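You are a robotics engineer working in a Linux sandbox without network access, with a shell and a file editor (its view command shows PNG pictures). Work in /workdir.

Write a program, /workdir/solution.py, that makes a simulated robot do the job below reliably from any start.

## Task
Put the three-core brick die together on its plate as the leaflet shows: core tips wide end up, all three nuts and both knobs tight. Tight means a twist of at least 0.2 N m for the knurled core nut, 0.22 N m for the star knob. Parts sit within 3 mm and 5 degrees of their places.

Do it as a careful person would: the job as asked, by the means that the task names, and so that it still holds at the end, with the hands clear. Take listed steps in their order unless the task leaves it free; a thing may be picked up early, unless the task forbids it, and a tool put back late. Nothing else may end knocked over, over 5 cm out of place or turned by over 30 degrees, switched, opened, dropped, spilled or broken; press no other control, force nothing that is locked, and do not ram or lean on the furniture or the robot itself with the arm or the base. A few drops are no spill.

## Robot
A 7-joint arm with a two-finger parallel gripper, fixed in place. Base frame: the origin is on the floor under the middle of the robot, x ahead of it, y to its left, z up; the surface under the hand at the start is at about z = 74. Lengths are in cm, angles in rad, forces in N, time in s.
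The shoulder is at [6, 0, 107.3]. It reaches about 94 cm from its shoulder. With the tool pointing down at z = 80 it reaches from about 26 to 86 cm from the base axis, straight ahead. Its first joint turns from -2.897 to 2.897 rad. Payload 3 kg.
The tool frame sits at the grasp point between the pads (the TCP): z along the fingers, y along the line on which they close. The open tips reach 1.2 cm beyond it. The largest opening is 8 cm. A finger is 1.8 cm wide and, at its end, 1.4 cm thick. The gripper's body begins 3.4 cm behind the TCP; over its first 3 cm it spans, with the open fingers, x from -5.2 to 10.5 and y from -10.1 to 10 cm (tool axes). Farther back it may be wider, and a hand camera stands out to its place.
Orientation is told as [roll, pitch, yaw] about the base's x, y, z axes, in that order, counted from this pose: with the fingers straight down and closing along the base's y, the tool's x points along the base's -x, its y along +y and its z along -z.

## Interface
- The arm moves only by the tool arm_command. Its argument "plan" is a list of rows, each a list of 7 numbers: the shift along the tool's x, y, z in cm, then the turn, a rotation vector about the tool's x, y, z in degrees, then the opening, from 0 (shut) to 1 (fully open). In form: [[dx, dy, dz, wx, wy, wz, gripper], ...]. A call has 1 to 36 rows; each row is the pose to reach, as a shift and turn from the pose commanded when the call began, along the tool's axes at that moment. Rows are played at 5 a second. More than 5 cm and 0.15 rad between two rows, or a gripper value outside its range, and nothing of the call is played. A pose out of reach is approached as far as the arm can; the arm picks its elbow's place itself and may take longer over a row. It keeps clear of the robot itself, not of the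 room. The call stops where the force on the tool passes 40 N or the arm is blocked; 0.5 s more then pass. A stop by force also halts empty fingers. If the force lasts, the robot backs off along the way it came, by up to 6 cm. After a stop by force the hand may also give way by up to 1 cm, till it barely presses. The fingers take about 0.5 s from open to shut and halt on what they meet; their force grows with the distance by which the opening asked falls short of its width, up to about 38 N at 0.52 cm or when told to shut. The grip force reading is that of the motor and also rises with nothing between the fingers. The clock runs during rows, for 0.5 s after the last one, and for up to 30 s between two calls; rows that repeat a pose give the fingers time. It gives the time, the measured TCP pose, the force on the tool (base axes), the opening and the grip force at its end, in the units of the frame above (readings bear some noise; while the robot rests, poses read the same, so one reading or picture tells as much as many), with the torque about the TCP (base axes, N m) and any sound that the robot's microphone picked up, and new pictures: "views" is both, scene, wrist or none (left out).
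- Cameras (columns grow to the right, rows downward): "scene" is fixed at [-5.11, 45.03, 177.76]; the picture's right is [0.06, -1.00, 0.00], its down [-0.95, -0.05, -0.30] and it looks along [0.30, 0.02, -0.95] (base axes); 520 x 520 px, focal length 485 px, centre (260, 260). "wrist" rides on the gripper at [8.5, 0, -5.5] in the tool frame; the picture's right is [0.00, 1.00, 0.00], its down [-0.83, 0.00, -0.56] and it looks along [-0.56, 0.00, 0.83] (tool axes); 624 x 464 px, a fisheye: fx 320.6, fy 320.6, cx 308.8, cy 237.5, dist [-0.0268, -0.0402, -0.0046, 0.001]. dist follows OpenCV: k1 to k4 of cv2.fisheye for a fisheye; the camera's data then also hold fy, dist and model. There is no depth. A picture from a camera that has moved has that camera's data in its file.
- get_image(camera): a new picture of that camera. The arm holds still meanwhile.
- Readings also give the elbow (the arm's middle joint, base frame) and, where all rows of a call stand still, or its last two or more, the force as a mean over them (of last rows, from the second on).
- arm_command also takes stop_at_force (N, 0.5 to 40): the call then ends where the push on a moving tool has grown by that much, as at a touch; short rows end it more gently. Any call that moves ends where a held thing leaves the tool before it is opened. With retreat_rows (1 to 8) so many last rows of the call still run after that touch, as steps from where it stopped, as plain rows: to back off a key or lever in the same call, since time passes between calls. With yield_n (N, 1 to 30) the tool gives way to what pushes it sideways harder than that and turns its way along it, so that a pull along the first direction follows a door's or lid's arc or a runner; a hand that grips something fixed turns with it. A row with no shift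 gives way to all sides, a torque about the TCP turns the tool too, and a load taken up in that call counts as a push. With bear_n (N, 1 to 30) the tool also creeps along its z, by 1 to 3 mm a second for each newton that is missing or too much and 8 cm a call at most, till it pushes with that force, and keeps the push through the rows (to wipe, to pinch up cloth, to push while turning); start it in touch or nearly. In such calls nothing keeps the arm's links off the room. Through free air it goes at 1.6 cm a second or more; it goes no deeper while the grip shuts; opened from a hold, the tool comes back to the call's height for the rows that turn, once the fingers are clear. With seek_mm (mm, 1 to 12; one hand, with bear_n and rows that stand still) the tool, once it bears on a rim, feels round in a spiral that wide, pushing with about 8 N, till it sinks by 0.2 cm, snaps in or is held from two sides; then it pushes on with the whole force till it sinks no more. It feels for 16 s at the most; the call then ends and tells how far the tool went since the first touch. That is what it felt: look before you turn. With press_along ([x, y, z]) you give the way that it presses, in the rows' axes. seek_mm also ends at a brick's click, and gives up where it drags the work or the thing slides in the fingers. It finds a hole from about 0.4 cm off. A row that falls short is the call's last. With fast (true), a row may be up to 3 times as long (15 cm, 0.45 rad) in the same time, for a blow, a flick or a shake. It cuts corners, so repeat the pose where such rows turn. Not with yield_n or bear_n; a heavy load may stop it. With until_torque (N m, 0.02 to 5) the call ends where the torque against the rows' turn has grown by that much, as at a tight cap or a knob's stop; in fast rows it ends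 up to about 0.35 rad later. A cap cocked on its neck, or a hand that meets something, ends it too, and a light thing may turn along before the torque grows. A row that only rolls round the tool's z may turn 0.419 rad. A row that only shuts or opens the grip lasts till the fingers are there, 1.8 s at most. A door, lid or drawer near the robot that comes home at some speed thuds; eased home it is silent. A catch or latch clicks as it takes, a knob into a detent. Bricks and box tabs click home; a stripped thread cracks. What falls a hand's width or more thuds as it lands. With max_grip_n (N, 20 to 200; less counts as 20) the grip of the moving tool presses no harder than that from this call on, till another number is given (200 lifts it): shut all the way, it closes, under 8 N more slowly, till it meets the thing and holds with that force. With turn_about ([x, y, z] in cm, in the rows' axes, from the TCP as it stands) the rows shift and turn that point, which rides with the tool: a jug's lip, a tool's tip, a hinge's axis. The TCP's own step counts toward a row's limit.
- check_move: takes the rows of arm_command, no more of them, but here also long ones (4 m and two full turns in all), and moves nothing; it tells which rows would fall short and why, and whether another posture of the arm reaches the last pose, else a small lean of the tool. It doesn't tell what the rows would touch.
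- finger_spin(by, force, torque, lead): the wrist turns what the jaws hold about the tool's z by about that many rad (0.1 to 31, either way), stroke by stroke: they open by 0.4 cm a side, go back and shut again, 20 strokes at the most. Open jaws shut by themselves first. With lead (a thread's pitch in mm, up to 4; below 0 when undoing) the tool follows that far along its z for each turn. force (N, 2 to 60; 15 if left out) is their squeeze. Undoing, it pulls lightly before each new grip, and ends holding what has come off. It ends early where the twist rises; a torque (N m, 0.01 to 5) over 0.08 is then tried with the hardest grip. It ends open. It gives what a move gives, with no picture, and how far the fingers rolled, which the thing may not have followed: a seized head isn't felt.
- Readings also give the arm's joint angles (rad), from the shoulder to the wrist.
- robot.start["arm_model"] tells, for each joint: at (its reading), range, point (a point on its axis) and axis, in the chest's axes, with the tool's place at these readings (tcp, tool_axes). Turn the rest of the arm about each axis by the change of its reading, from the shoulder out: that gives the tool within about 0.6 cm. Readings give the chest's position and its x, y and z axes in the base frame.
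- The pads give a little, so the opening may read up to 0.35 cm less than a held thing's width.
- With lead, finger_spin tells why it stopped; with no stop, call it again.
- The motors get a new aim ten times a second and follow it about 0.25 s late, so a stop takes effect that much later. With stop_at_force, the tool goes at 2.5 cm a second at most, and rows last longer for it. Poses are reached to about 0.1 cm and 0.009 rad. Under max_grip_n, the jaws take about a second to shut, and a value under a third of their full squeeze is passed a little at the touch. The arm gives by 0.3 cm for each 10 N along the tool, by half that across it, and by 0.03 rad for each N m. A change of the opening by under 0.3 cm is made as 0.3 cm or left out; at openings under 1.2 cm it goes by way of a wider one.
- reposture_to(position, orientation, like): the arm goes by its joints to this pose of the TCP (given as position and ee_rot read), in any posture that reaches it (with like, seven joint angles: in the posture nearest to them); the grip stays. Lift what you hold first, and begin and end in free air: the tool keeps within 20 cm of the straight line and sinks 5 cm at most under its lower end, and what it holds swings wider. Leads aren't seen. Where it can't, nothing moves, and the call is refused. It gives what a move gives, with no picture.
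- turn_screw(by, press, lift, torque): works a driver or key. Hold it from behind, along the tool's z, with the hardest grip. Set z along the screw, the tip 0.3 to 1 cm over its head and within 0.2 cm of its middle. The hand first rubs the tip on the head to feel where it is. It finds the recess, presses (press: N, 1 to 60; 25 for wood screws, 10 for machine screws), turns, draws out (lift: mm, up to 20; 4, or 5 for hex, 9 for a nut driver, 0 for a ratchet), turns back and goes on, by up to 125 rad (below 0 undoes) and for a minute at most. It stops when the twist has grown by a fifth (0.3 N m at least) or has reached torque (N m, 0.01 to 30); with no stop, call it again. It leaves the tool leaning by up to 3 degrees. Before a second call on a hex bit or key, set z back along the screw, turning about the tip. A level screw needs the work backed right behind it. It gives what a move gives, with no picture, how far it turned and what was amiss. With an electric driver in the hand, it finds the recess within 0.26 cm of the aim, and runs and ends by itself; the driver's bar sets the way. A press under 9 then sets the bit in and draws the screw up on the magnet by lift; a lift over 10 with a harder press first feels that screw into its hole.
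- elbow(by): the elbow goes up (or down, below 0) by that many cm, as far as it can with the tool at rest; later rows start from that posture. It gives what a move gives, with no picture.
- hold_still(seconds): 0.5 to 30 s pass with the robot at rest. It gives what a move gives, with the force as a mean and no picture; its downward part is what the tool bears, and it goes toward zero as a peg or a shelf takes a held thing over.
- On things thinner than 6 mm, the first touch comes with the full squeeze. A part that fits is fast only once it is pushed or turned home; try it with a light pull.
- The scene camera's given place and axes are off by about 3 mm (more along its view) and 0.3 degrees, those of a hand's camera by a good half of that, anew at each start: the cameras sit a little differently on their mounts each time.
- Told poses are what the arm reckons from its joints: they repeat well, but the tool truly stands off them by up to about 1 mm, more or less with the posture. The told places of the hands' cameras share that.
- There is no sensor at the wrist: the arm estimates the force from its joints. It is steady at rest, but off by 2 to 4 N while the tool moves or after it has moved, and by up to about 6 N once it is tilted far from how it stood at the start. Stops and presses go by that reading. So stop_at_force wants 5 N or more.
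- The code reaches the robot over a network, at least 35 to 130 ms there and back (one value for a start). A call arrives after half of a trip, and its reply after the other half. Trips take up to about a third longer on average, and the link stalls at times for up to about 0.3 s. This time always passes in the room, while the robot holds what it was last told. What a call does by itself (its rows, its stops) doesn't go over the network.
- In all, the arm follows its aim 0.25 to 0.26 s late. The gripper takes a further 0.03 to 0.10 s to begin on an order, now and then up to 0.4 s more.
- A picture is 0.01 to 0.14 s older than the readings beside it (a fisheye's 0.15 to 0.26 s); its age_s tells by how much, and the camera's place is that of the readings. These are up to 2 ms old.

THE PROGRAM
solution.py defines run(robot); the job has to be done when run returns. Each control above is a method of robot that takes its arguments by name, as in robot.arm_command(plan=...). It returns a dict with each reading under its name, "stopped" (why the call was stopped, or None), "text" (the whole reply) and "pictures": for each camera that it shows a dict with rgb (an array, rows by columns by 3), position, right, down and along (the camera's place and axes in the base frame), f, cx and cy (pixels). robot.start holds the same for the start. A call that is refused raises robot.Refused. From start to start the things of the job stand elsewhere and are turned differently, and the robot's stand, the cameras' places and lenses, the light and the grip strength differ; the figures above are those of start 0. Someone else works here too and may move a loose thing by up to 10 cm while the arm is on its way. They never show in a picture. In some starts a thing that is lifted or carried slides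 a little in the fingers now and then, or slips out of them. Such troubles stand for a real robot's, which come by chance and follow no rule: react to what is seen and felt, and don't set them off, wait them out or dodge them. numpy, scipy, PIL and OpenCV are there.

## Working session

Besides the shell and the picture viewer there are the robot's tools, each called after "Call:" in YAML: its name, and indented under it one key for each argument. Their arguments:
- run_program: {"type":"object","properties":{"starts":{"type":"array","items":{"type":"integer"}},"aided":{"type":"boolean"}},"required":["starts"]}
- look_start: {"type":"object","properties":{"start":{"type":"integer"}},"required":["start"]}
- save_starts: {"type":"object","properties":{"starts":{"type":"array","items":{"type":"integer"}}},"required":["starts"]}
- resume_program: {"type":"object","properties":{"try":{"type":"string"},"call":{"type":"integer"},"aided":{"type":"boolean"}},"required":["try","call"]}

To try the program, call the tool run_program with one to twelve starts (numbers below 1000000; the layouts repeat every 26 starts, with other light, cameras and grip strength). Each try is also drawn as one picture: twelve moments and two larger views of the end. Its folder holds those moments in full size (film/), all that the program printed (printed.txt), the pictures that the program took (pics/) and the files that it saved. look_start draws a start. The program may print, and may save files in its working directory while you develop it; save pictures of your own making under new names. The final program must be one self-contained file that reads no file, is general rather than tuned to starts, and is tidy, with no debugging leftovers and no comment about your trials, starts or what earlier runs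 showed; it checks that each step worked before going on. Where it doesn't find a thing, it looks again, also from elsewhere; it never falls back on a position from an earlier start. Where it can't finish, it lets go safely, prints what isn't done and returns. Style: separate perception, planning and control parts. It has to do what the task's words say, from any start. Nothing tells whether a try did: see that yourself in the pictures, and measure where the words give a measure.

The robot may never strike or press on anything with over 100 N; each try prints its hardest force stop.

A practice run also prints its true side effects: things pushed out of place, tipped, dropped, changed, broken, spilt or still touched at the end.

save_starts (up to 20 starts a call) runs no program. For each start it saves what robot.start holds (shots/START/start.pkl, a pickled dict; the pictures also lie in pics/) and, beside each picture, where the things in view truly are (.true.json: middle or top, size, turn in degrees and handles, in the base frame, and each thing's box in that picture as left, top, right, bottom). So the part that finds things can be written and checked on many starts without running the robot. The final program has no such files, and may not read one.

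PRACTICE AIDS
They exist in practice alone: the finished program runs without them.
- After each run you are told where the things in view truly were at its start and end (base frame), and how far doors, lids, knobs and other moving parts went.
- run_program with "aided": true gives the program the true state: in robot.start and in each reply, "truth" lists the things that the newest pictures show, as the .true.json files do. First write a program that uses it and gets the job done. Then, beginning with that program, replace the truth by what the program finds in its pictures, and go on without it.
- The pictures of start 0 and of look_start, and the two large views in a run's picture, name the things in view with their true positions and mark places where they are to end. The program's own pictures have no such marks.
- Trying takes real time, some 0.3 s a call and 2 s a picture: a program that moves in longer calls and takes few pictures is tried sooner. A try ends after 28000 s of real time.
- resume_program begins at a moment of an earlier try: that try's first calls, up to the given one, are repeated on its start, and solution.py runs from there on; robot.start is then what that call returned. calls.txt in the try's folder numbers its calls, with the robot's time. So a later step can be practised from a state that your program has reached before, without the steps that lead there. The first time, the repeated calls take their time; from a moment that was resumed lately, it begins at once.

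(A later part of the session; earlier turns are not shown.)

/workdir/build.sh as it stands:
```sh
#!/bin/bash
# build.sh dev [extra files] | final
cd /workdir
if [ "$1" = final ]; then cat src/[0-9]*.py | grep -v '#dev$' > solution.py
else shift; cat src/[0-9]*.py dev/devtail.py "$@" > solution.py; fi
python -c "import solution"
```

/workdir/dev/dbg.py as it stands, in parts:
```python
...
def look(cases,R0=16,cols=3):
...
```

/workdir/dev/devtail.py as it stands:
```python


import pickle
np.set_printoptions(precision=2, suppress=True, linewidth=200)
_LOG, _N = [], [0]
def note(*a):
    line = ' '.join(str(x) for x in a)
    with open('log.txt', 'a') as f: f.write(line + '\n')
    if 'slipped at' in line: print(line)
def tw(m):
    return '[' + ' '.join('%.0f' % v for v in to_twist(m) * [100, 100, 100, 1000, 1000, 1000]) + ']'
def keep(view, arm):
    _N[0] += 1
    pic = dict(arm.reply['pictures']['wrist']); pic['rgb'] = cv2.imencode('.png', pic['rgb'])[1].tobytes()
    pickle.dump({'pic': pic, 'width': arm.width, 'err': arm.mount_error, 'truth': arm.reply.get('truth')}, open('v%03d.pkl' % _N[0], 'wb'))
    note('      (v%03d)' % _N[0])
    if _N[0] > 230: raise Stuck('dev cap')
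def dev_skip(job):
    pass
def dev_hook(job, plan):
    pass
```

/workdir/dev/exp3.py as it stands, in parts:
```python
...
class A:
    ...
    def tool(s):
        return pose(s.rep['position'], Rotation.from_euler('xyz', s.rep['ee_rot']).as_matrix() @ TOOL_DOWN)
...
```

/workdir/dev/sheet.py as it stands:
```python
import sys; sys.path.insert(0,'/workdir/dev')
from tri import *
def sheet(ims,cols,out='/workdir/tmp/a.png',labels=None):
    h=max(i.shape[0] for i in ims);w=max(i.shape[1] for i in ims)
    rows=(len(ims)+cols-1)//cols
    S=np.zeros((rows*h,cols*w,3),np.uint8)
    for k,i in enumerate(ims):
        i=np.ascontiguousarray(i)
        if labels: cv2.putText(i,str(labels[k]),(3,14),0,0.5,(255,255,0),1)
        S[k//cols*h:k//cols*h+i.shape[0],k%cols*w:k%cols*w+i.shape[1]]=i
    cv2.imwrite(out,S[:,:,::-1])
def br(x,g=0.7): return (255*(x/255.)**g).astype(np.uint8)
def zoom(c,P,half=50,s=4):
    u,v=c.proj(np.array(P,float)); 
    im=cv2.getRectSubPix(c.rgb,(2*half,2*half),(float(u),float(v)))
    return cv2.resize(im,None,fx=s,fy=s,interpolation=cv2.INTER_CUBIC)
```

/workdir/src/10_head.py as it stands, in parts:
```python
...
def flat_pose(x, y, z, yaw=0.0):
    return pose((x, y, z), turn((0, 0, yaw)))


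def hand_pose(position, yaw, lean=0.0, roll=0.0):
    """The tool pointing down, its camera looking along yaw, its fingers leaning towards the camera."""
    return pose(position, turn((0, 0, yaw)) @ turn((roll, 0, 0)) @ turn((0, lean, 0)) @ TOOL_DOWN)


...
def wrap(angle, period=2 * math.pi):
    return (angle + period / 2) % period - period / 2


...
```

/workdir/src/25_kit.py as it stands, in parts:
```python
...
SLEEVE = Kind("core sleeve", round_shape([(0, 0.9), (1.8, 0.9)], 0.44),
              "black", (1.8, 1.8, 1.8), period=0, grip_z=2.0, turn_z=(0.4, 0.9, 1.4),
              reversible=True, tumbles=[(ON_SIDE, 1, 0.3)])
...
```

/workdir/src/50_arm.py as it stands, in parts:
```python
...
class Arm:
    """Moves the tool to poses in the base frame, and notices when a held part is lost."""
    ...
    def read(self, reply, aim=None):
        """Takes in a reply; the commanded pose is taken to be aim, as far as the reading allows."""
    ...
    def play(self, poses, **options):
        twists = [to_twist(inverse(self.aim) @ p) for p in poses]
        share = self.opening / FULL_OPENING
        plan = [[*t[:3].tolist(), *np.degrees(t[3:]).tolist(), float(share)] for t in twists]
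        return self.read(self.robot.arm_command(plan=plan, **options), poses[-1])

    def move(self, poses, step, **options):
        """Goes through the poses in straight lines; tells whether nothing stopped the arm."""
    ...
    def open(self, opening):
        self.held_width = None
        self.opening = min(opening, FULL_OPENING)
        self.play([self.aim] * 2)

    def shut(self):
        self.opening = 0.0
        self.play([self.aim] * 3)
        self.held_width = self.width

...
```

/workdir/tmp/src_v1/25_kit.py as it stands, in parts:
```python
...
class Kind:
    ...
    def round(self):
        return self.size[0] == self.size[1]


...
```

```bash
cd /workdir; for d in 009_start3 009_start8 010_start3 010_start8 011_start3; do echo == $d; grep -h "X sweep\|X shut\|X spin" runs/$d/log.txt 2>/dev/null | cut -c1-620 | head -14; cat runs/$d/printed.txt | cut -c1-300 | head -12; done
```

```text
== 009_start3
core nut: the core nut did not become tight
core nut: the core nut did not go on to its seat
core nut: the core nut did not go on to its seat
core nut: the core nut did not go on to its seat
core nut: the core nut did not go on to its seat
core nut: the core nut did not go on to its seat
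core nut: the core nut did not go on to its seat
core nut: the core nut did not go on to its seat
Not done: the core nut could not be mounted.
== 009_start8
core nut: the core nut did not go on to its seat
core nut: the arm fell short
core nut: the core nut did not go on to its seat
core nut: the core nut did not go on to its seat
core nut: the core nut did not go on to its seat
core nut: the core nut did not go on to its seat
core nut: the core nut did not go on to its seat
core nut: the core nut did not go on to its seat
Not done: the core nut could not be mounted.
Traceback (most recent call last):
== 010_start3
   X spin {'stopped': None, 'time': 439.5, 'position': [36.55, 60.77, 82.02], 'ee_rot': [-0.004, 0.003, -1.053], 'ft_force': [0.2, -1.3, -1.6], 'mean force': [0.28, -1.28, -1.86], 'torque': [0.11, 0.04, 0.04], 'gripper_width': 4.1, 'gripper_force': 0.0, 'fingers rolled': 17.453, 'strokes': 7}
   X spin {'stopped': None, 'time': 508.2, 'position': [36.52, 60.74, 81.6], 'ee_rot': [0.003, 0.007, -1.056], 'ft_force': [-1.1, -1.4, -0.5], 'mean force': [-1.22, -1.3, -0.77], 'torque': [0.07, -0.09, 0.07], 'gripper_width': 4.05, 'gripper_force': 0.1, 'fingers rolled': 18.85, 'strokes': 7}
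   X spin {'stopped': 'the twist at the wrist rose to the torque asked for', 'time': 558.5, 'position': [36.42, 60.74, 81.58], 'ee_rot': [-0.003, -0.009, 2.199], 'ft_force': [-2.2, 1.5, -0.4], 'mean force': [-2.17, 1.41, -0.41], 'torque': [-0.18, -0.13, 0.06], 'gripper_width': 3.94, 'gripper_force': 0.1, 'fingers rolled': 6.807, 'strokes': 6}
   X sweep -0.03 -0.033:-0.09 -0.063:-0.11 -0.089:-0.12
   X sweep 0.03 -0.065:0.07 -0.033:-0.09 0.000:-0.11
   X shut {'stopped': None, 'time': 567.0, 'position': [36.42, 60.74, 81.59], 'ee_rot': [-0.002, -0.009, 2.201], 'ft_force': [-2.1, 0.2, 1.0], 'mean force': [-2.0, 0.55, 0.66], 'torque': [-0.11, -0.05, 0.1], 'gripper_width': 2.53, 'gripper_force': 22.6, "joints allow a turn about the tool's z of": [3.665, -2.967]}
   X sweep 0.02 0.008:-0.25 0.029:-0.15 0.050:-0.22 0.071:-0.27 0.089:-0.22 0.112:-0.22 0.132:-0.21 0.152:-0.25
   X sweep -0.03 0.134:0.05 0.098:-0.05 0.072:0.03 0.040:-0.03 0.014:0.14 -0.018:0.23 -0.046:0.24 -0.077:0.20 -0.109:0.19 -0.134:0.20 -0.164:0.15 -0.194:0.10 -0.231:0.03 -0.256:0.01 -0.293:0.06 -0.318:0.04 -0.351:0.03 -0.376:0.02 -0.410:-0.04 -0.436:0.06 -0.471:-0.04 -0.502:-0.03 -0.529:0.03 -0.559:-0.06 -0.590:-0.05 -0.620:-0.15 -0.651:-0.10 -0.677:-0.00 -0.708:0.04 -0.745:-0.02
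   X sweep 0.025 -0.719:0.08 -0.696:0.03 -0.665:-0.03 -0.641:-0.12 -0.620:0.02 -0.593:0.08 -0.572:0.09 -0.548:-0.06 -0.522:-0.23 -0.495:-0.16 -0.468:0.01 -0.445:-0.04 -0.421:-0.13 -0.393:-0.14 -0.368:-0.02 -0.348:-0.17 -0.321:-0.15 -0.297:-0.07 -0.274:-0.11 -0.250:0.02 -0.225:-0.06 -0.197:-0.18 -0.174:-0.21 -0.150:-0.17 -0.128:-0.17 -0.101:-0.19 -0.073:-0.26 -0.052:-0.19 -0.028:-0.25 -0.002:-0.17 0.024:-0.31 0.051:-0.23 0.071:-0.21 0.101:-0.23 0.122:-0.29 0.150:-0.32
   X spin {'stopped': None, 'time': 745.7, 'position': [41.32, 55.62, 82.1], 'ee_rot': [0.009, 0.004, -1.211], 'ft_force': [-1.1, -0.9, 0.7], 'mean force': [-1.14, -0.91, 0.52], 'torque': [0.03, -0.06, 0.09], 'gripper_width': 3.94, 'gripper_force': 0.2, 'fingers rolled': 17.628, 'strokes': 7}
   X spin {'stopped': None, 'time': 814.4, 'position': [41.41, 55.66, 81.71], 'ee_rot': [-0.009, 0.0, -1.222], 'ft_force': [0.5, -2.6, -1.4], 'mean force': [0.13, -2.49, -1.38], 'torque': [0.18, 0.0, -0.02], 'gripper_width': 3.94, 'gripper_force': 0.0, 'fingers rolled': 18.85, 'strokes': 7}
   X spin {'stopped': 'the twist at the wrist rose to the torque asked for', 'time': 862.2, 'position': [41.47, 55.72, 81.7], 'ee_rot': [0.002, 0.005, 0.337], 'ft_force': [-1.5, -0.6, -0.5], 'mean force': [-1.46, -0.5, -0.49], 'torque': [-0.05, -0.2, -0.03], 'gripper_width': 3.98, 'gripper_force': 0.1, 'fingers rolled': 7.435, 'strokes': 5}
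   X sweep -0.03 -0.029:0.06 -0.063:-0.09 -0.089:-0.00
   X sweep 0.03 -0.061:0.06 -0.033:0.06 -0.000:0.12
   DOUBT
== 010_start8
   X spin {'stopped': None, 'time': 371.6, 'position': [53.58, 12.16, 81.78], 'ee_rot': [-0.005, 0.003, -2.222], 'ft_force': [-1.5, 1.2, 1.0], 'mean force': [-1.4, 1.25, 1.23], 'torque': [-0.16, -0.2, 0.06], 'gripper_width': 4.05, 'gripper_force': 0.1, 'stops so far': '1, the hardest at 40 N', 'fingers rolled': 17.977, 'strokes': 7}
   X spin {'stopped': None, 'time': 431.5, 'position': [53.68, 12.17, 81.64], 'ee_rot': [0.002, -0.002, -2.234], 'ft_force': [-0.3, 2.3, 0.7], 'mean force': [-0.52, 2.03, 0.59], 'torque': [-0.05, -0.08, 0.14], 'gripper_width': 4.05, 'gripper_force': 0.0, 'stops so far': '1, the hardest at 40 N', 'fingers rolled': 15.708, 'strokes': 6}
   X spin {'stopped': 'the twist at the wrist rose to the torque asked for', 'time': 464.9, 'position': [53.61, 12.07, 81.58], 'ee_rot': [-0.007, -0.007, 0.937], 'ft_force': [-1.6, 2.0, 1.8], 'mean force': [-1.71, 1.97, 1.81], 'torque': [-0.31, -0.2, 0.12], 'gripper_width': 3.93, 'gripper_force': 0.0, 'stops so far': '1, the hardest at 40 N', 'fingers rolled': 4.102, 'strokes': 4}
   X sweep -0.03 -0.031:-0.11 -0.058:-0.26 -0.091:-0.24
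   X sweep 0.03 -0.063:-0.17 -0.032:-0.12 0.000:-0.02
   X shut {'stopped': None, 'time': 472.9, 'position': [53.62, 12.08, 81.59], 'ee_rot': [-0.007, -0.009, 0.939], 'ft_force': [-0.4, 2.1, 1.0], 'mean force': [-0.53, 1.96, 1.18], 'torque': [-0.25, -0.02, -0.01], 'gripper_width': 2.53, 'gripper_force': 34.9, "joints allow a turn about the tool's z of": [3.491, -3.665], 'stops so far': '1, the hardest at 40 N'}
   X sweep 0.02 0.008:-0.30 0.029:-0.20 0.052:-0.32 0.071:-0.15 0.089:-0.24 0.108:-0.28 0.125:-0.42 0.147:-0.40
   X sweep -0.03 0.132:0.02 0.106:-0.01 0.076:0.09 0.045:0.06 0.018:0.17 -0.012:0.19 -0.048:0.10 -0.074:0.11 -0.106:0.10 -0.136:0.03 -0.168:0.03 -0.199:0.01 -0.224:-0.06 -0.257:-0.17 -0.291:-0.13 -0.316:-0.12 -0.351:-0.08 -0.379:-0.22 -0.409:-0.18 -0.438:-0.01 -0.468:0.02 -0.499:-0.00 -0.529:0.06 -0.560:0.13 -0.590:0.04 -0.616:0.06 -0.648:0.10 -0.678:0.11 -0.711:0.08 -0.742:-0.09
   X sweep 0.025 -0.719:-0.05 -0.691:-0.06 -0.669:-0.08 -0.643:-0.09 -0.622:-0.06 -0.596:-0.05 -0.568:-0.12 -0.547:-0.01 -0.520:-0.00 -0.491:-0.06 -0.470:-0.14 -0.445:-0.15 -0.416:-0.12 -0.394:-0.05 -0.369:-0.08 -0.344:-0.08 -0.319:-0.15 -0.295:-0.19 -0.267:-0.20 -0.245:-0.29 -0.220:-0.19 -0.198:-0.21 -0.173:-0.11 -0.150:-0.24 -0.122:-0.24 -0.102:-0.31 -0.077:-0.32 -0.051:-0.26 -0.025:-0.28 -0.006:-0.19 0.028:-0.35 0.047:-0.23 0.073:-0.25 0.096:-0.24 0.124:-0.42 0.147:-0.43
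   X spin {'stopped': None, 'time': 642.7, 'position': [53.62, 4.98, 81.87], 'ee_rot': [0.004, 0.0, -2.297], 'ft_force': [-0.5, 1.2, 1.3], 'mean force': [-0.51, 0.9, 1.19], 'torque': [-0.09, 0.02, 0.06], 'gripper_width': 4.1, 'gripper_force': 0.0, 'stops so far': '1, the hardest at 40 N', 'fingers rolled': 17.977, 'strokes': 7}
   X spin {'stopped': None, 'time': 702.4, 'position': [53.56, 4.98, 81.6], 'ee_rot': [-0.003, 0.0, -2.303], 'ft_force': [-1.0, 1.3, 1.4], 'mean force': [-1.21, 1.33, 1.27], 'torque': [-0.24, -0.09, 0.13], 'gripper_width': 4.1, 'gripper_force': 0.1, 'stops so far': '1, the hardest at 40 N', 'fingers rolled': 15.708, 'strokes': 6}
   X spin {'stopped': 'the twist at the wrist rose to the torque asked for', 'time': 754.5, 'position': [53.7, 4.91, 81.56], 'ee_rot': [0.0, 0.002, 0.368], 'ft_force': [-0.6, 1.0, 0.7], 'mean force': [-0.66, 0.94, 0.75], 'torque': [-0.16, -0.19, 0.12], 'gripper_width': 4.03, 'gripper_force': 0.1, 'stops so far': '1, the hardest at 40 N', 'fingers rolled': 5.568, 'strokes': 7}
   X sweep -0.03 -0.027:-0.14 -0.060:-0.17 -0.089:-0.11
   X sweep 0.03 -0.063:-0.10 -0.030:-0.17 0.000:-0.12
   DOUBT
== 011_start3
[([36.4, 60.9, 80.8], 83.0)]
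0 2.6 [-0.3  -0.11  0.03 -0.03  0.04 -0.22 -0.39 -0.34 -0.17 -0.21 -0.15 -0.17] 0.02 0.01 [([36.4, 60.8, 80.8], 83.0)]
1 2.58 [-0.07 -0.01  0.15 -0.17 -0.11 -0.04 -0.17 -0.17 -0.1  -0.02 -0.14 -0.16] -0.00 0.02 [([36.4, 60.8, 80.8], 83.0)]
2 2.55 [-0.2  -0.27 -0.26 -0.2  -0.17 -0.18 -0.08  0.01 -0.12 -0.09  0.04 -0.12] 0.01 -0.02 [([36.4, 60.8, 80.8], 83.0)]
3 2.53 [-0.28 -0.23 -0.26 -0.1  -0.11 -0.16 -0.03 -0.02 -0.01 -0.16 -0.37 -0.33] 0.02 0.00 [([36.4, 60.8, 80.8], 83.0)]
4 2.58 [-0.13 -0.16 -0.13  0.08 -0.07 -0.08 -0.2  -0.17 -0.32 -0.3  -0.12 -0.08] -0.01 0.03 [([36.4, 60.8, 80.8], 83.0)]
5 2.6 [-0.22  0.08  0.02  0.02 -0.11 -0.25 -0.25 -0.15 -0.16  0.03 -0.13 -0.09] -0.03 -0.00 [([36.4, 60.8, 80.8], 83.0)]
free 0.0033333333333333322 0.01677961726487096 gripped -0.13462962962962963 0.025462121198207507
```

```bash
cd /workdir; cat src/10_head.py | sed -n 1,101p; cat > dev/x9.py <<'E'

def run(robot):
    arm = Arm(robot); arm.opening = 4.1
    here = arm.tool[:3, 3].copy()
    def nut():
        r = arm.play([arm.aim] * 2, views='wrist')
        c = [t for t in r['truth'] if 'nut' in t['name']]
        t = min(c, key=lambda t: np.hypot(*(np.array(t['centre'])[:2] - here[:2])))
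        return t['centre'][2], t['yaw']
    def stroke(limit, total=0.9, step=0.05):
        arm.move([hand_pose(np.r_[here[:2], min(81.7, arm.tool[2, 3]) if False else 81.7], y0)] * 2, 0.5)
        arm.shut(); a = arm.yaw; t = arm.reply['time']; g = arm.reply['gripper_force']
        r = arm.play([arm.aim @ flat_pose(0, 0, 0, step * (k + 1)) for k in range(int(round(total / abs(step))))], until_torque=limit)
        out = 'lim %.2f step %.2f rolled %.2f T %.2f g %.0f dt %.1f %s' % (limit, step, -wrap(arm.yaw - a), r['torque'][2], g, r['time'] - t, (r['stopped'] or '')[:70])
        arm.open(4.1)
        print(out, nut())
        return r['stopped']
    y0 = arm.yaw + 2.2
    arm.move([hand_pose(np.r_[here[:2], 81.8], arm.yaw + k * 0.55) for k in range(5)], 0.5)
    print(nut())
    for limit in (0.08, 0.12, 0.16, 0.2, 0.2, 0.25):
        stroke(limit)
    r = arm.read(robot.finger_spin(by=9, force=20, torque=0.4, lead=1.25)); print(r['stopped'], r['fingers rolled'], nut())
    for k in range(12):
        if stroke(0.2, 2.8, 0.08): break
    for limit in (0.2, 0.25, 0.25, 0.3, 0.3, 0.3, 0.35, 0.35, 0.4, 0.4):
        stroke(limit)
    for k in range(2):
        stroke(0.6, 1.4, 0.14)
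    # undo in small steps
    arm.move([hand_pose(np.r_[here[:2], 81.7], y0 - 1)] * 2, 0.5)
    arm.shut()
    for d, n in ((-0.04, 22), (0.04, 26)):
        out = []
        for _ in range(n):
            r = arm.play([arm.aim @ flat_pose(0, 0, 0, d)] * 2)
            out.append('%.0f:%.2f' % (nut()[1], r['torque'][2]))
        print(' '.join(out))
    arm.open(4.1)
E
./build.sh dev dev/x9.py
```

```text
"""Assembles the three-core brick die in the order of its leaflet.

Perception fits edge models of the plate and the parts to the pictures, planning
chooses parts, grips and paths, and control moves the arm and checks each step.
Lengths are in cm, angles in rad, forces in N; a pose is a 4 x 4 matrix.
"""
import math
import re
from contextlib import suppress
from dataclasses import dataclass
from functools import lru_cache
from itertools import product

import cv2
import numpy as np
from scipy.spatial.transform import Rotation

# =============================================================================
# Poses
# =============================================================================

TOOL_DOWN = np.diag([-1.0, 1.0, -1.0])


def pose(position=(0, 0, 0), rotation=None):
    matrix = np.eye(4)
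    matrix[:3, 3] = position
    if rotation is not None:
        matrix[:3, :3] = rotation
    return matrix


def turn(vector):
    return Rotation.from_rotvec(vector).as_matrix()


def flat_pose(x, y, z, yaw=0.0):
    return pose((x, y, z), turn((0, 0, yaw)))


def hand_pose(position, yaw, lean=0.0, roll=0.0):
    """The tool pointing down, its camera looking along yaw, its fingers leaning towards the camera."""
    return pose(position, turn((0, 0, yaw)) @ turn((roll, 0, 0)) @ turn((0, lean, 0)) @ TOOL_DOWN)


def from_twist(twist):
    return pose(twist[:3], turn(twist[3:]))


def to_twist(matrix):
    return np.r_[matrix[:3, 3], Rotation.from_matrix(matrix[:3, :3]).as_rotvec()]


def inverse(matrix):
    rotation = matrix[:3, :3].T
    return pose(-rotation @ matrix[:3, 3], rotation)


def apply(matrix, points):
    return np.asarray(points, float) @ matrix[:3, :3].T + matrix[:3, 3]


def shifted(matrix, shift):
    return pose(shift) @ matrix


def raised(matrix, height):
    return shifted(matrix, (0, 0, height))


def azimuth(vector):
    return math.atan2(vector[1], vector[0])


def yaw_of(matrix):
    return azimuth(matrix[:3, 0])


def hand_angles(tool):
    """The yaw, lean and roll of a tool pose, as hand_pose takes them."""
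    yaw, roll, lean = Rotation.from_matrix(tool[:3, :3] @ TOOL_DOWN).as_euler("ZXY")
    return np.array([yaw, lean, roll])


def heading(yaw):
    return np.array([math.cos(yaw), math.sin(yaw), 0.0])


def wrap(angle, period=2 * math.pi):
    return (angle + period / 2) % period - period / 2


def distance(first, second):
    """The distance between two places as seen from above."""
    return math.hypot(first[0] - second[0], first[1] - second[1])


def unit(vectors):
    return vectors / (np.linalg.norm(vectors, axis=-1, keepdims=True) + 1e-12)
```

Call:
resume_program:
  try: "015_start28"
  call: 152
  aided: true

```text
start 28: the program ran to its end; ended at 807 s after 208 calls; force stops 0; side effects: none; picture: runs/016_start28/film.png
truly, at the start (base frame, cm): core bridge middle [34.9, 35.7, 77.1], turned -44.0 degrees; core sleeve middle [67.3, 43.4, 74.9], turned -175.0 degrees; core tip middle [59.8, 21.9, 75.1], turned -15.0 degrees; core sleeve middle [55.8, 27.3, 74.9], turned 40.0 degrees; core tip middle [69.2, 24.9, 75.1], turned 85.0 degrees; core sleeve middle [62.0, 50.9, 74.9], turned 10.0 degrees; core tip middle [85.6, 29.2, 75.1], turned -46.0 degrees; short liner middle [26.7, 62.2, 75.5], turned -49.0 degrees; short liner middle [35.2, 70.7, 75.5], turned 140.0 degrees; short liner middle [18.5, 61.8, 75.5], turned -56.0 degrees; short liner middle [24.9, 82.1, 75.5], turned 80.0 degrees; long liner middle [12.5, 49.6, 75.5], turned -29.0 degrees; clamp bar middle [28.9, 27.8, 74.5], turned -47.0 degrees; long liner middle [16.8, 54.4, 75.5], turned -48.0 degrees; clamp bar middle [31.8, 32.5, 74.5], turned -41.0 degrees; knurled core nut middle [49.4, 23.5, 74.6], turned 56.0 degrees
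truly, at the end (base frame, cm): core bridge middle [45.1, 45.0, 78.0], turned -45.0 degrees; core sleeve middle [45.1, 45.0, 77.0], turned -176.0 degrees; core tip middle [45.1, 44.9, 79.0], turned -15.0 degrees; core tip middle [40.0, 50.1, 79.0], turned 77.0 degrees; core sleeve middle [40.0, 50.1, 77.0], turned 6.0 degrees; core tip middle [50.2, 39.9, 79.0], turned 179.0 degrees; short liner middle [26.7, 62.2, 75.5], turned -49.0 degrees; short liner middle [35.2, 70.7, 75.5], turned 140.0 degrees; short liner middle [18.5, 61.8, 75.5], turned -56.0 degrees; short liner middle [24.9, 82.1, 75.5], turned 80.0 degrees; long liner middle [12.5, 49.6, 75.5], turned -29.0 degrees; clamp bar middle [28.9, 27.8, 74.5], turned -47.0 degrees; long liner middle [16.8, 54.4, 75.5], turned -48.0 degrees; clamp bar middle [31.8, 32.5, 74.5], turned -41.0 degrees; knurled core nut middle [40.0, 50.1, 80.8], turned 36.0 degrees; knurled core nut middle [62.2, 29.5, 74.6], turned -9.0 degrees
rolled 0.90 T -0.07 g 35 dt 5.0  (81.2, 45.0)
lim 0.16 step 0.05 rolled 0.89 T -0.12 g 35 dt 4.2  (81.1, -6.0)
lim 0.20 step 0.05 rolled 0.90 T -0.15 g 35 dt 4.1  (81.1, -58.0)
lim 0.20 step 0.05 rolled 0.89 T -0.12 g 35 dt 4.2  (81.1, -109.0)
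lim 0.25 step 0.05 rolled 0.90 T -0.14 g 35 dt 4.5  (81.1, -161.0)
None 9.006 (80.9, 43.0)
lim 0.20 step 0.08 rolled 2.70 T -0.01 g 36 dt 10.3  (80.8, -115.0)
lim 0.20 step 0.08 rolled 2.70 T -0.07 g 35 dt 8.3  (80.8, 91.0)
lim 0.20 step 0.08 rolled 0.69 T -0.16 g 35 dt 2.9 stopped in row 10: the torque grew by the amount asked; the commanded  (80.8, 54.0)
lim 0.20 step 0.05 rolled 0.18 T -0.18 g 35 dt 1.9 stopped in row 5: the torque grew by the amount asked; the commanded p (80.8, 53.0)
lim 0.25 step 0.05 rolled 0.34 T -0.22 g 35 dt 2.9 stopped in row 8: the torque grew by the amount asked; the commanded p (80.8, 45.0)
lim 0.25 step 0.05 rolled 0.02 T -0.15 g 35 dt 0.9 stopped in row 2: the torque grew by the amount asked; the commanded p (80.8, 44.0)
lim 0.30 step 0.05 rolled 0.40 T -0.28 g 35 dt 3.2 stopped in row 10: the torque grew by the amount asked; the commanded  (80.8, 42.0)
lim 0.30 step 0.05 rolled 0.07 T -0.11 g 35 dt 1.1 stopped in row 3: the torque grew by the amount asked; the commanded p (80.8, 41.0)
lim 0.30 step 0.05 rolled 0.02 T -0.21 g 35 dt 1.0 stopped in row 2: the torque grew by the amount asked; the commanded p (80.8, 40.0)
lim 0.35 step 0.05 rolled 0.50 T -0.06 g 36 dt 3.3 stopped in row 11: the torque grew by the amount asked; the commanded  (80.8, 38.0)
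lim 0.35 step 0.05 rolled 0.03 T -0.03 g 35 dt 1.0 stopped in row 3: the torque grew by the amount asked; the commanded p (80.8, 37.0)
lim 0.40 step 0.05 rolled 0.55 T -0.03 g 35 dt 4.0 stopped in row 12: the torque grew by the amount asked; the commanded  (80.8, 36.0)
lim 0.40 step 0.05 rolled 0.04 T 0.04 g 36 dt 1.1 stopped in row 3: the torque grew by the amount asked; the commanded p (80.8, 35.0)
lim 0.60 step 0.14 rolled 1.39 T 0.06 g 35 dt 3.7  (80.8, 35.0)
lim 0.60 step 0.14 rolled 1.39 T -0.02 g 35 dt 3.8  (80.8, 34.0)
35:-0.32 38:-0.17 40:-0.27 42:-0.34 44:-0.19 47:-0.14 49:-0.12 52:-0.20 54:-0.11 56:-0.17 59:-0.07 61:-0.12 63:-0.21 66:-0.03 68:-0.18 71:-0.12 73:-0.17 75:-0.15 78:-0.05 80:-0.09 82:-0.05 85:-0.04
82:-0.02 80:-0.06 78:-0.07 76:-0.03 74:-0.05 72:-0.04 69:-0.05 67:-0.06 65:-0.04 62:-0.07 60:-0.08 58:-0.07 56:0.00 54:0.03 52:-0.10 50:0.00 48:0.03 46:0.00 45:0.12 43:0.15 41:0.20 40:0.28 38:0.27 37:0.27 36:0.18 36:0.21
```

```bash
cd /workdir; head -4 runs/016_start28/printed.txt; grep -n finger_spin runs/015_start30/calls.txt | tail -7; grep -n finger_spin runs/015_start42/calls.txt | head -7;  grep -h "width" runs/015_start42/log.txt | head -3; grep -h "stopped:" runs/016_start28/log.txt | head -3
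```

```text
(81.2, 119.0)
lim 0.08 step 0.05 rolled 0.37 T 0.01 g 35 dt 2.5 stopped in row 8: the torque grew by the amount asked; the commanded p (81.2, 97.0)
lim 0.12 step 0.05 rolled 0.90 T -0.07 g 35 dt 5.0  (81.2, 45.0)
lim 0.16 step 0.05 rolled 0.89 T -0.12 g 35 dt 4.2  (81.1, -6.0)
173:173 925.7 s finger_spin
317:317 1339.8 s finger_spin
319:319 1404.0 s finger_spin
321:321 1450.1 s finger_spin
335:335 1545.1 s finger_spin
337:337 1610.0 s finger_spin
339:339 1662.9 s finger_spin
129:129 401.3 s finger_spin
131:131 461.6 s finger_spin
133:133 527.9 s finger_spin
135:135 597.7 s finger_spin
137:137 663.7 s finger_spin
139:139 735.8 s finger_spin
      width 0.78 0.8
      width 1.71 1.8
      width 1.71 1.8
      stopped: row 8: the torque grew by the amount asked; the commanded pose i [40.04, 50.08, 81.65] [-0.4, 0.5, -0.3] 2.54
      stopped: row 10: the torque grew by the amount asked; the commanded pose  [39.95, 50.09, 81.72] [-2.9, 1.1, 0.5] 2.52
      stopped: row 5: the torque grew by the amount asked; the commanded pose i [40.03, 50.09, 81.69] [-1.6, 0.7, 0.3] 2.52
```

```bash
cd /workdir; grep -n "core sleeve \[" runs/015_start27/log.txt; awk '/^core sleeve/{n++} n>=1' runs/015_start27/log.txt | awk '/^core tip/{exit} {print}' | grep -v "in hand\|plate 0\|width" | cut -c1-170 | sed -n 1,95p
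```

```text
30:core sleeve [-7.2  0. ] t 90.0
57:core sleeve [0. 0.] t 165.5
71:core sleeve [7.2 0. ] t 206.9
core sleeve [-7.2  0. ] t 90.0
   Grip [30.78 18.57 74.9 ] rest 0 r 31 turn 0.00 [0. 0.] open 4.0 regrips 0 cost 0.1
      (v014)
      seen (1.05, 0, array([ 0.05, -0.  ,  0.  ]))
      (v015)
      at part 0.91 0.95 [-5 -1 10 -0 -0 0]
      stopped: row 15: the held thing left the tool; the commanded pose is now  [30.58, 23.16, 79.37] [-1.7, 0.2, -0.2] 0.0
SETBACK the part slipped out of the fingers
   slipped at 107.8 [30.58 23.16 79.37] plate frame [ 15.27 -20.65   5.37]
      (v016)
   Grip [56.33 27.88 74.9 ] rest 0 r 58 turn 0.26 [0. 0.] open 4.0 regrips 0 cost 0.0
      (v017)
      seen None
   Grip [61.79 22.32 74.9 ] rest 0 r 60 turn 0.26 [0. 0.] open 4.0 regrips 0 cost 0.1
      (v018)
      seen (1.02, 0, array([-0.02,  0.03, -0.  ]))
      (v019)
      at part 0.87 0.87 [-4 -1 9 -0 0 0]
      (v020)
      down 0.11 [-1.6, 0.0, 4.2] [0.05 0.03 0.11]
      (v021)
      sits 0.81 31 [3 3 9 -0 0 0]
core sleeve [0. 0.] t 165.5
   Grip [66.16 10.08 74.9 ] rest 0 r 61 turn 0.52 [0. 0.] open 4.0 regrips 0 cost 0.1
      (v022)
      seen (0.92, 0, array([-0.  ,  0.04, -0.  ]))
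      (v023)
      at part 0.84 0.82 [-2 -3 6 0 0 0]
      (v024)
      down 0.03 [-1.2, -0.4, 2.0] [0.04 0.06 0.03]
      (v025)
      sits 0.84 31 [1 2 7 -0 0 0]
core sleeve [7.2 0. ] t 206.9
   Grip [50.4   9.98 75.32] rest 0 r 46 turn -0.77 [0.15 0.  ] open 4.0 regrips 1 cost 5.6
      (v026)
      seen (0.38, 1, array([0.07, 0.03, 0.38]))
   Grip [39.39  3.21 74.9 ] rest 1 r 34 turn 0.69 [-0.4  0. ] open 4.0 regrips 1 cost 8.4
      (v027)
      seen None
   Grip [50.47 10.01 75.7 ] rest 1 r 46 turn 2.32 [-0.1  0. ] open 4.0 regrips 1 cost 7.2
      (v028)
      seen None
   Grip [31.99 19.94 74.9 ] rest 1 r 33 turn 0.06 [0. 0.] open 4.0 regrips 2 cost 11.1
      (v029)
      seen (0.89, 1, array([0.1 , 0.09, 0.  ]))
      (v030)
      at part 0.90 0.88 [-4 5 -0 -0 5 0]
   aside [34.12 18.03 74.9 ] rest 1 turn 1.50 [0. 0.] Landing(lean=np.float64(0.0), height=np.float64(1.25), regrips=np.int64(1), cost=np.float64(0.21414584177904245))
      (v031)
      SLID 0.00>1.00 [-7 0 13 -0 -3 0]
   aside [34.1 18.1 74.9] rest 1 turn 1.50 [0. 0.] Landing(lean=np.float64(0.0), height=np.float64(1.3372120427277923), regrips=np.int64(1), cost=np.float64(0.00048142724
      stopped: row 6: the force on the tool changed by as much as was asked; th [34.09, 18.06, 75.29] [-0.5, 1.0, 0.4] 1.79
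      put -0.06
   Grip [34.1 18.1 74.9] rest 1 r 33 turn 1.50 [0. 0.] open 4.0 regrips 2 cost 9.6
      (v032)
      seen (0.82, 1, array([ 0.23, -0.45, -0.  ]))
      (v033)
      at part 0.81 0.82 [-2 3 1 -0 10 0]
   aside [34.35 17.66 74.9 ] rest 1 turn 1.51 [0. 0.] Landing(lean=np.float64(0.0), height=np.float64(1.25), regrips=np.int64(1), cost=np.float64(0.16402844384308168))
      (v034)
   aside [34.39 17.63 74.9 ] rest 1 turn 1.51 [0. 0.] Landing(lean=np.float64(0.0), height=np.float64(1.25), regrips=np.int64(1), cost=np.float64(0.16727641338942306))
      stopped: row 6: the force on the tool changed by as much as was asked; th [34.41, 17.68, 75.26] [-0.7, 0.8, -0.4] 1.79
      put 0.00
   Grip [34.39 17.63 74.9 ] rest 1 r 33 turn 1.52 [0. 0.] open 4.0 regrips 2 cost 9.6
      (v035)
      seen (1.08, 1, array([ 0.17, -0.22, -0.  ]))
      (v036)
      at part 0.88 0.79 [-1 5 -0 0 -2 0]
   aside [34.59 17.4  74.9 ] rest 1 turn 1.52 [0. 0.] Landing(lean=np.float64(0.0), height=np.float64(1.25), regrips=np.int64(1), cost=np.float64(0.2369864369525687))
      (v037)
      SLID 0.90>1.00 [-8 0 4 -0 -3 0]
   aside [34.6  17.36 74.9 ] rest 1 turn -1.20 [0. 0.] Landing(lean=np.float64(0.0), height=np.float64(1.25), regrips=np.int64(1), cost=np.float64(0.02241579903891219))
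      (v038)
   aside [34.6  17.35 74.9 ] rest 1 turn -1.20 [0. 0.] Landing(lean=np.float64(0.0), height=np.float64(1.25), regrips=np.int64(1), cost=np.float64(0.022898765650382184))
      stopped: row 6: the force on the tool changed by as much as was asked; th [34.49, 17.43, 75.24] [-1.4, 1.0, -0.9] 1.79
      put -0.01
   Grip [34.6  17.35 74.9 ] rest 1 r 33 turn -1.20 [0. 0.] open 4.0 regrips 2 cost 9.6
      (v039)
      seen (1.1, 1, array([0.  , 0.01, 0.  ]))
      (v040)
      at part 0.89 0.77 [-5 6 0 -0 11 0]
   aside [34.58 17.36 74.9 ] rest 1 turn -1.20 [0. 0.] Landing(lean=np.float64(0.0), height=np.float64(1.25), regrips=np.int64(1), cost=np.float64(0.22900265348402615))
      (v041)
   aside [34.61 17.33 74.9 ] rest 1 turn -1.20 [0. 0.] Landing(lean=np.float64(0.0), height=np.float64(1.25), regrips=np.int64(1), cost=np.float64(0.17035478424813894))
      stopped: row 6: the force on the tool changed by as much as was asked; th [34.69, 17.27, 75.28] [-0.9, -0.1, -0.6] 1.79
      put 0.03
   Grip [34.61 17.33 74.9 ] rest 1 r 33 turn -1.20 [0. 0.] open 4.0 regrips 2 cost 9.6
      (v042)
      seen (0.99, 1, array([ 0.17, -0.13,  0.  ]))
      (v043)
      at part 0.79 0.71 [-1 3 -1 0 -7 0]
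   aside [34.76 17.2  74.9 ] rest 1 turn -1.18 [0. 0.] Landing(lean=np.float64(0.0), height=np.float64(1.25), regrips=np.int64(1), cost=np.float64(0.11088523210382006))
      (v044)
   aside [34.78 17.2  74.9 ] rest 1 turn -1.18 [0. 0.] Landing(lean=np.float64(0.0), height=np.float64(1.25), regrips=np.int64(1), cost=np.float64(0.1248751130703688))
      put 0.01
```

```bash
cd /workdir; cat dev/dbg.py
```

```text
import sys,glob,pickle,json,os
sys.path.insert(0,'/workdir/dev')
from sheet import sheet, br
_src=''.join(open(f).read() for f in sorted(glob.glob('/workdir/src/[0-9]*.py')))
exec(compile(_src,'sol','exec'),globals())
np.set_printoptions(precision=3,suppress=True,linewidth=170)
def ld(f,err=None):
    z=pickle.load(open(f,'rb')); return View(z['reply']['pictures']['wrist'],z['last']['gripper_width'],err)
def overlay(view,matches,s=2,box=None,g=0.7):
    im=cv2.resize(br(view.rgb,g),None,fx=s,fy=s,interpolation=cv2.INTER_CUBIC)
    for e in matches:
        if e.view is not view: continue
        for k,p in enumerate(e.pixels):
            ok=e.offsets is None or (abs(e.offsets[k])<1 and e.strength[k]>0.5)
            q=np.round(((p+.5)*s-.5)*16).astype(int)
            cv2.circle(im,tuple(int(v) for v in q),16,(0,255,0) if ok else (255,0,255),-1,cv2.LINE_AA,4)
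    if box is not None:
        x0,y0,x1,y1=[int(max(0,v)*s) for v in box]; im=im[y0:y1,x0:x1]
    return im
def crop(view,matches,P,half=60,s=3,g=0.7):
    u,v=view.project(np.array(P,float)); u=min(max(u,half),view.rgb.shape[1]-half); v=min(max(v,half),view.rgb.shape[0]-half)
    return overlay(view,matches,s,(int(u)-half,int(v)-half,int(u)+half,int(v)+half),g)
def note(*a): print(*a)
def tw(m): return '[' + ' '.join('%.0f' % v for v in to_twist(m) * [100, 100, 100, 1000, 1000, 1000]) + ']'
def lv(d,n):
    z=pickle.load(open(f'/workdir/runs/{d}/v{n:03d}.pkl','rb')); p=z['pic']; p['rgb']=cv2.imdecode(np.frombuffer(p['rgb'],np.uint8),1)
    v=View(p,z['width'],z['err']); v.truth=z['truth']; return v
NM={'knurled core nut':'core nut'}
def plate_of(d):
    for l in open(f'/workdir/runs/{d}/log.txt'):
        if l.startswith('leaflet'):
            lf=np.array(l.split('[')[1].split(']')[0].split(),float)/[100,100,100,1000,1000,1000]
            P=from_twist(np.array(l.split('plate [')[1].split(']')[0].split(),float)); return P,P@from_twist(lf)
def show(v,th,fx=(),g=0.7):
    im=br(v.rgb,g).copy()
    for x in th:
        for p in visible_edges(v,*x.model,fx).pixels: im[int(round(p[1])),int(round(p[0]))]=(255,0,255)
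        u=v.project(x.place).astype(int); cv2.putText(im,x.kind.name.replace('core ','')[:3]+'%.0f'%(100*x.score)+'*'*x.kind.rests.index(x.rest),(int(u[0])+8,int(u[1])),0,0.45,(0,255,0),1)
    return im
def vs_truth(v,x):
    c=[(np.linalg.norm(x.place[:2]-t['centre'][:2]),t) for t in v.truth or [] if NM.get(t['name'],t['name'])==x.kind.name]
    return min(c,key=lambda a:a[0])[0] if c else -1
import re,time
def after(d,text,k=0,nth=0):
    L=open(f'/workdir/runs/{d}/log.txt').read(); i=-1
    for _ in range(nth+1): i=L.index(text,i+1)
    return int(re.findall(r'\(v(\d+)\)',L[i:])[k]) if k>=0 else int(re.findall(r'\(v(\d+)\)',L[:i])[k])
def look(cases,R0=16,cols=3):
    ims=[]
    for d,n,kinds in cases:
        v=lv(d,n); P,L=plate_of(d); fx=[(PLATE.shape,P),(LEAFLET.shape,L)]
        c=v.on_level(v.centre,TABLE_Z); R=27 if v.eye[2]>100 else R0
        t0=time.time(); th=detect(v,PARTS,c,R,fx,(),kinds)
        print(d,n,'%.0fs'%(time.time()-t0),[(x.kind.name[-6:],x.kind.rests.index(x.rest),round(float(x.score),2),round(float(x.place[2]),1),round(float(vs_truth(v,x)),2)) for x in th if x.kind in kinds])
        ims.append(show(v,th,fx))
    sheet(ims,cols)
def bench_of(d,upto,fallen=()):
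    P,L=plate_of(d); b=Bench(Thing(PLATE,P),Thing(LEAFLET,L)); b.fallen=set(fallen)
    for n in upto:
        v=lv(d,n); b.update(v,v.on_level(v.centre,TABLE_Z),27 if v.eye[2]>100 else 16)
    return b
```

```bash
cd /workdir; cat > tmp/a.py <<'E'
exec(open('/workdir/dev/dbg.py').read())
look([('015_start27',n,[SLEEVE]) for n in (16,26,27)])
E
python tmp/a.py; awk '/^core sleeve \[7.2/{n++} n>=1' runs/015_start27/log.txt | awk '/^core tip/{exit} {print}' | grep  "Grip\|SETB\|seen N" | cut -c1-130 | sed -n 12,50p
```

```text
015_start27 16 4s [('sleeve', 1, 0.85, 74.9, 0.07), ('sleeve', 0, 0.42, 75.5, 6.74)]
015_start27 26 3s []
015_start27 27 4s [('sleeve', 1, 0.72, 74.9, 0.04)]
   Grip [34.66 17.34 74.9 ] rest 1 r 34 turn -1.20 [0. 0.] open 4.0 regrips 2 cost 9.6
   Grip [34.6  17.41 74.9 ] rest 1 r 33 turn -1.20 [0. 0.] open 4.0 regrips 2 cost 9.6
SETBACK the core sleeve could not be gripped upright
   Grip [30.35 33.41 74.9 ] rest 1 r 41 turn -0.00 [0. 0.] open 4.0 regrips 2 cost 9.4
   Grip [36.93 37.7  77.06] rest 0 r 49 turn 0.52 [0. 0.] open 4.0 regrips 1 cost 3.8
      seen None
   Grip [30.3  33.45 74.9 ] rest 1 r 41 turn 0.00 [0. 0.] open 4.0 regrips 2 cost 9.6
   Grip [30.26 33.4  74.9 ] rest 1 r 41 turn -0.01 [0. 0.] open 4.0 regrips 2 cost 9.4
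   Grip [30.59 33.81 74.9 ] rest 1 r 42 turn -0.01 [0. 0.] open 4.0 regrips 2 cost 9.4
   Grip [30.24 33.54 74.9 ] rest 1 r 41 turn 0.01 [0. 0.] open 4.0 regrips 2 cost 9.4
   Grip [30.27 33.6  74.9 ] rest 1 r 41 turn 0.00 [0. 0.] open 4.0 regrips 2 cost 9.4
   Grip [30.29 33.59 74.9 ] rest 1 r 41 turn 0.01 [0. 0.] open 4.0 regrips 2 cost 9.4
   Grip [30.22 33.58 74.9 ] rest 1 r 41 turn 0.02 [0. 0.] open 4.0 regrips 2 cost 9.4
SETBACK the core sleeve could not be gripped upright
   Grip [30.3  33.54 74.9 ] rest 1 r 41 turn 0.02 [0. 0.] open 4.0 regrips 2 cost 9.4
   Grip [36.61 38.08 77.05] rest 0 r 49 turn 1.05 [0. 0.] open 4.0 regrips 1 cost 3.8
      seen None
   Grip [30.31 33.63 74.9 ] rest 1 r 42 turn 1.61 [-0.4  0. ] open 2.8 regrips 1 cost 9.7
   Grip [48.45 27.11 74.9 ] rest 0 r 50 turn 0.00 [0. 0.] open 4.0 regrips 0 cost 0.0
```

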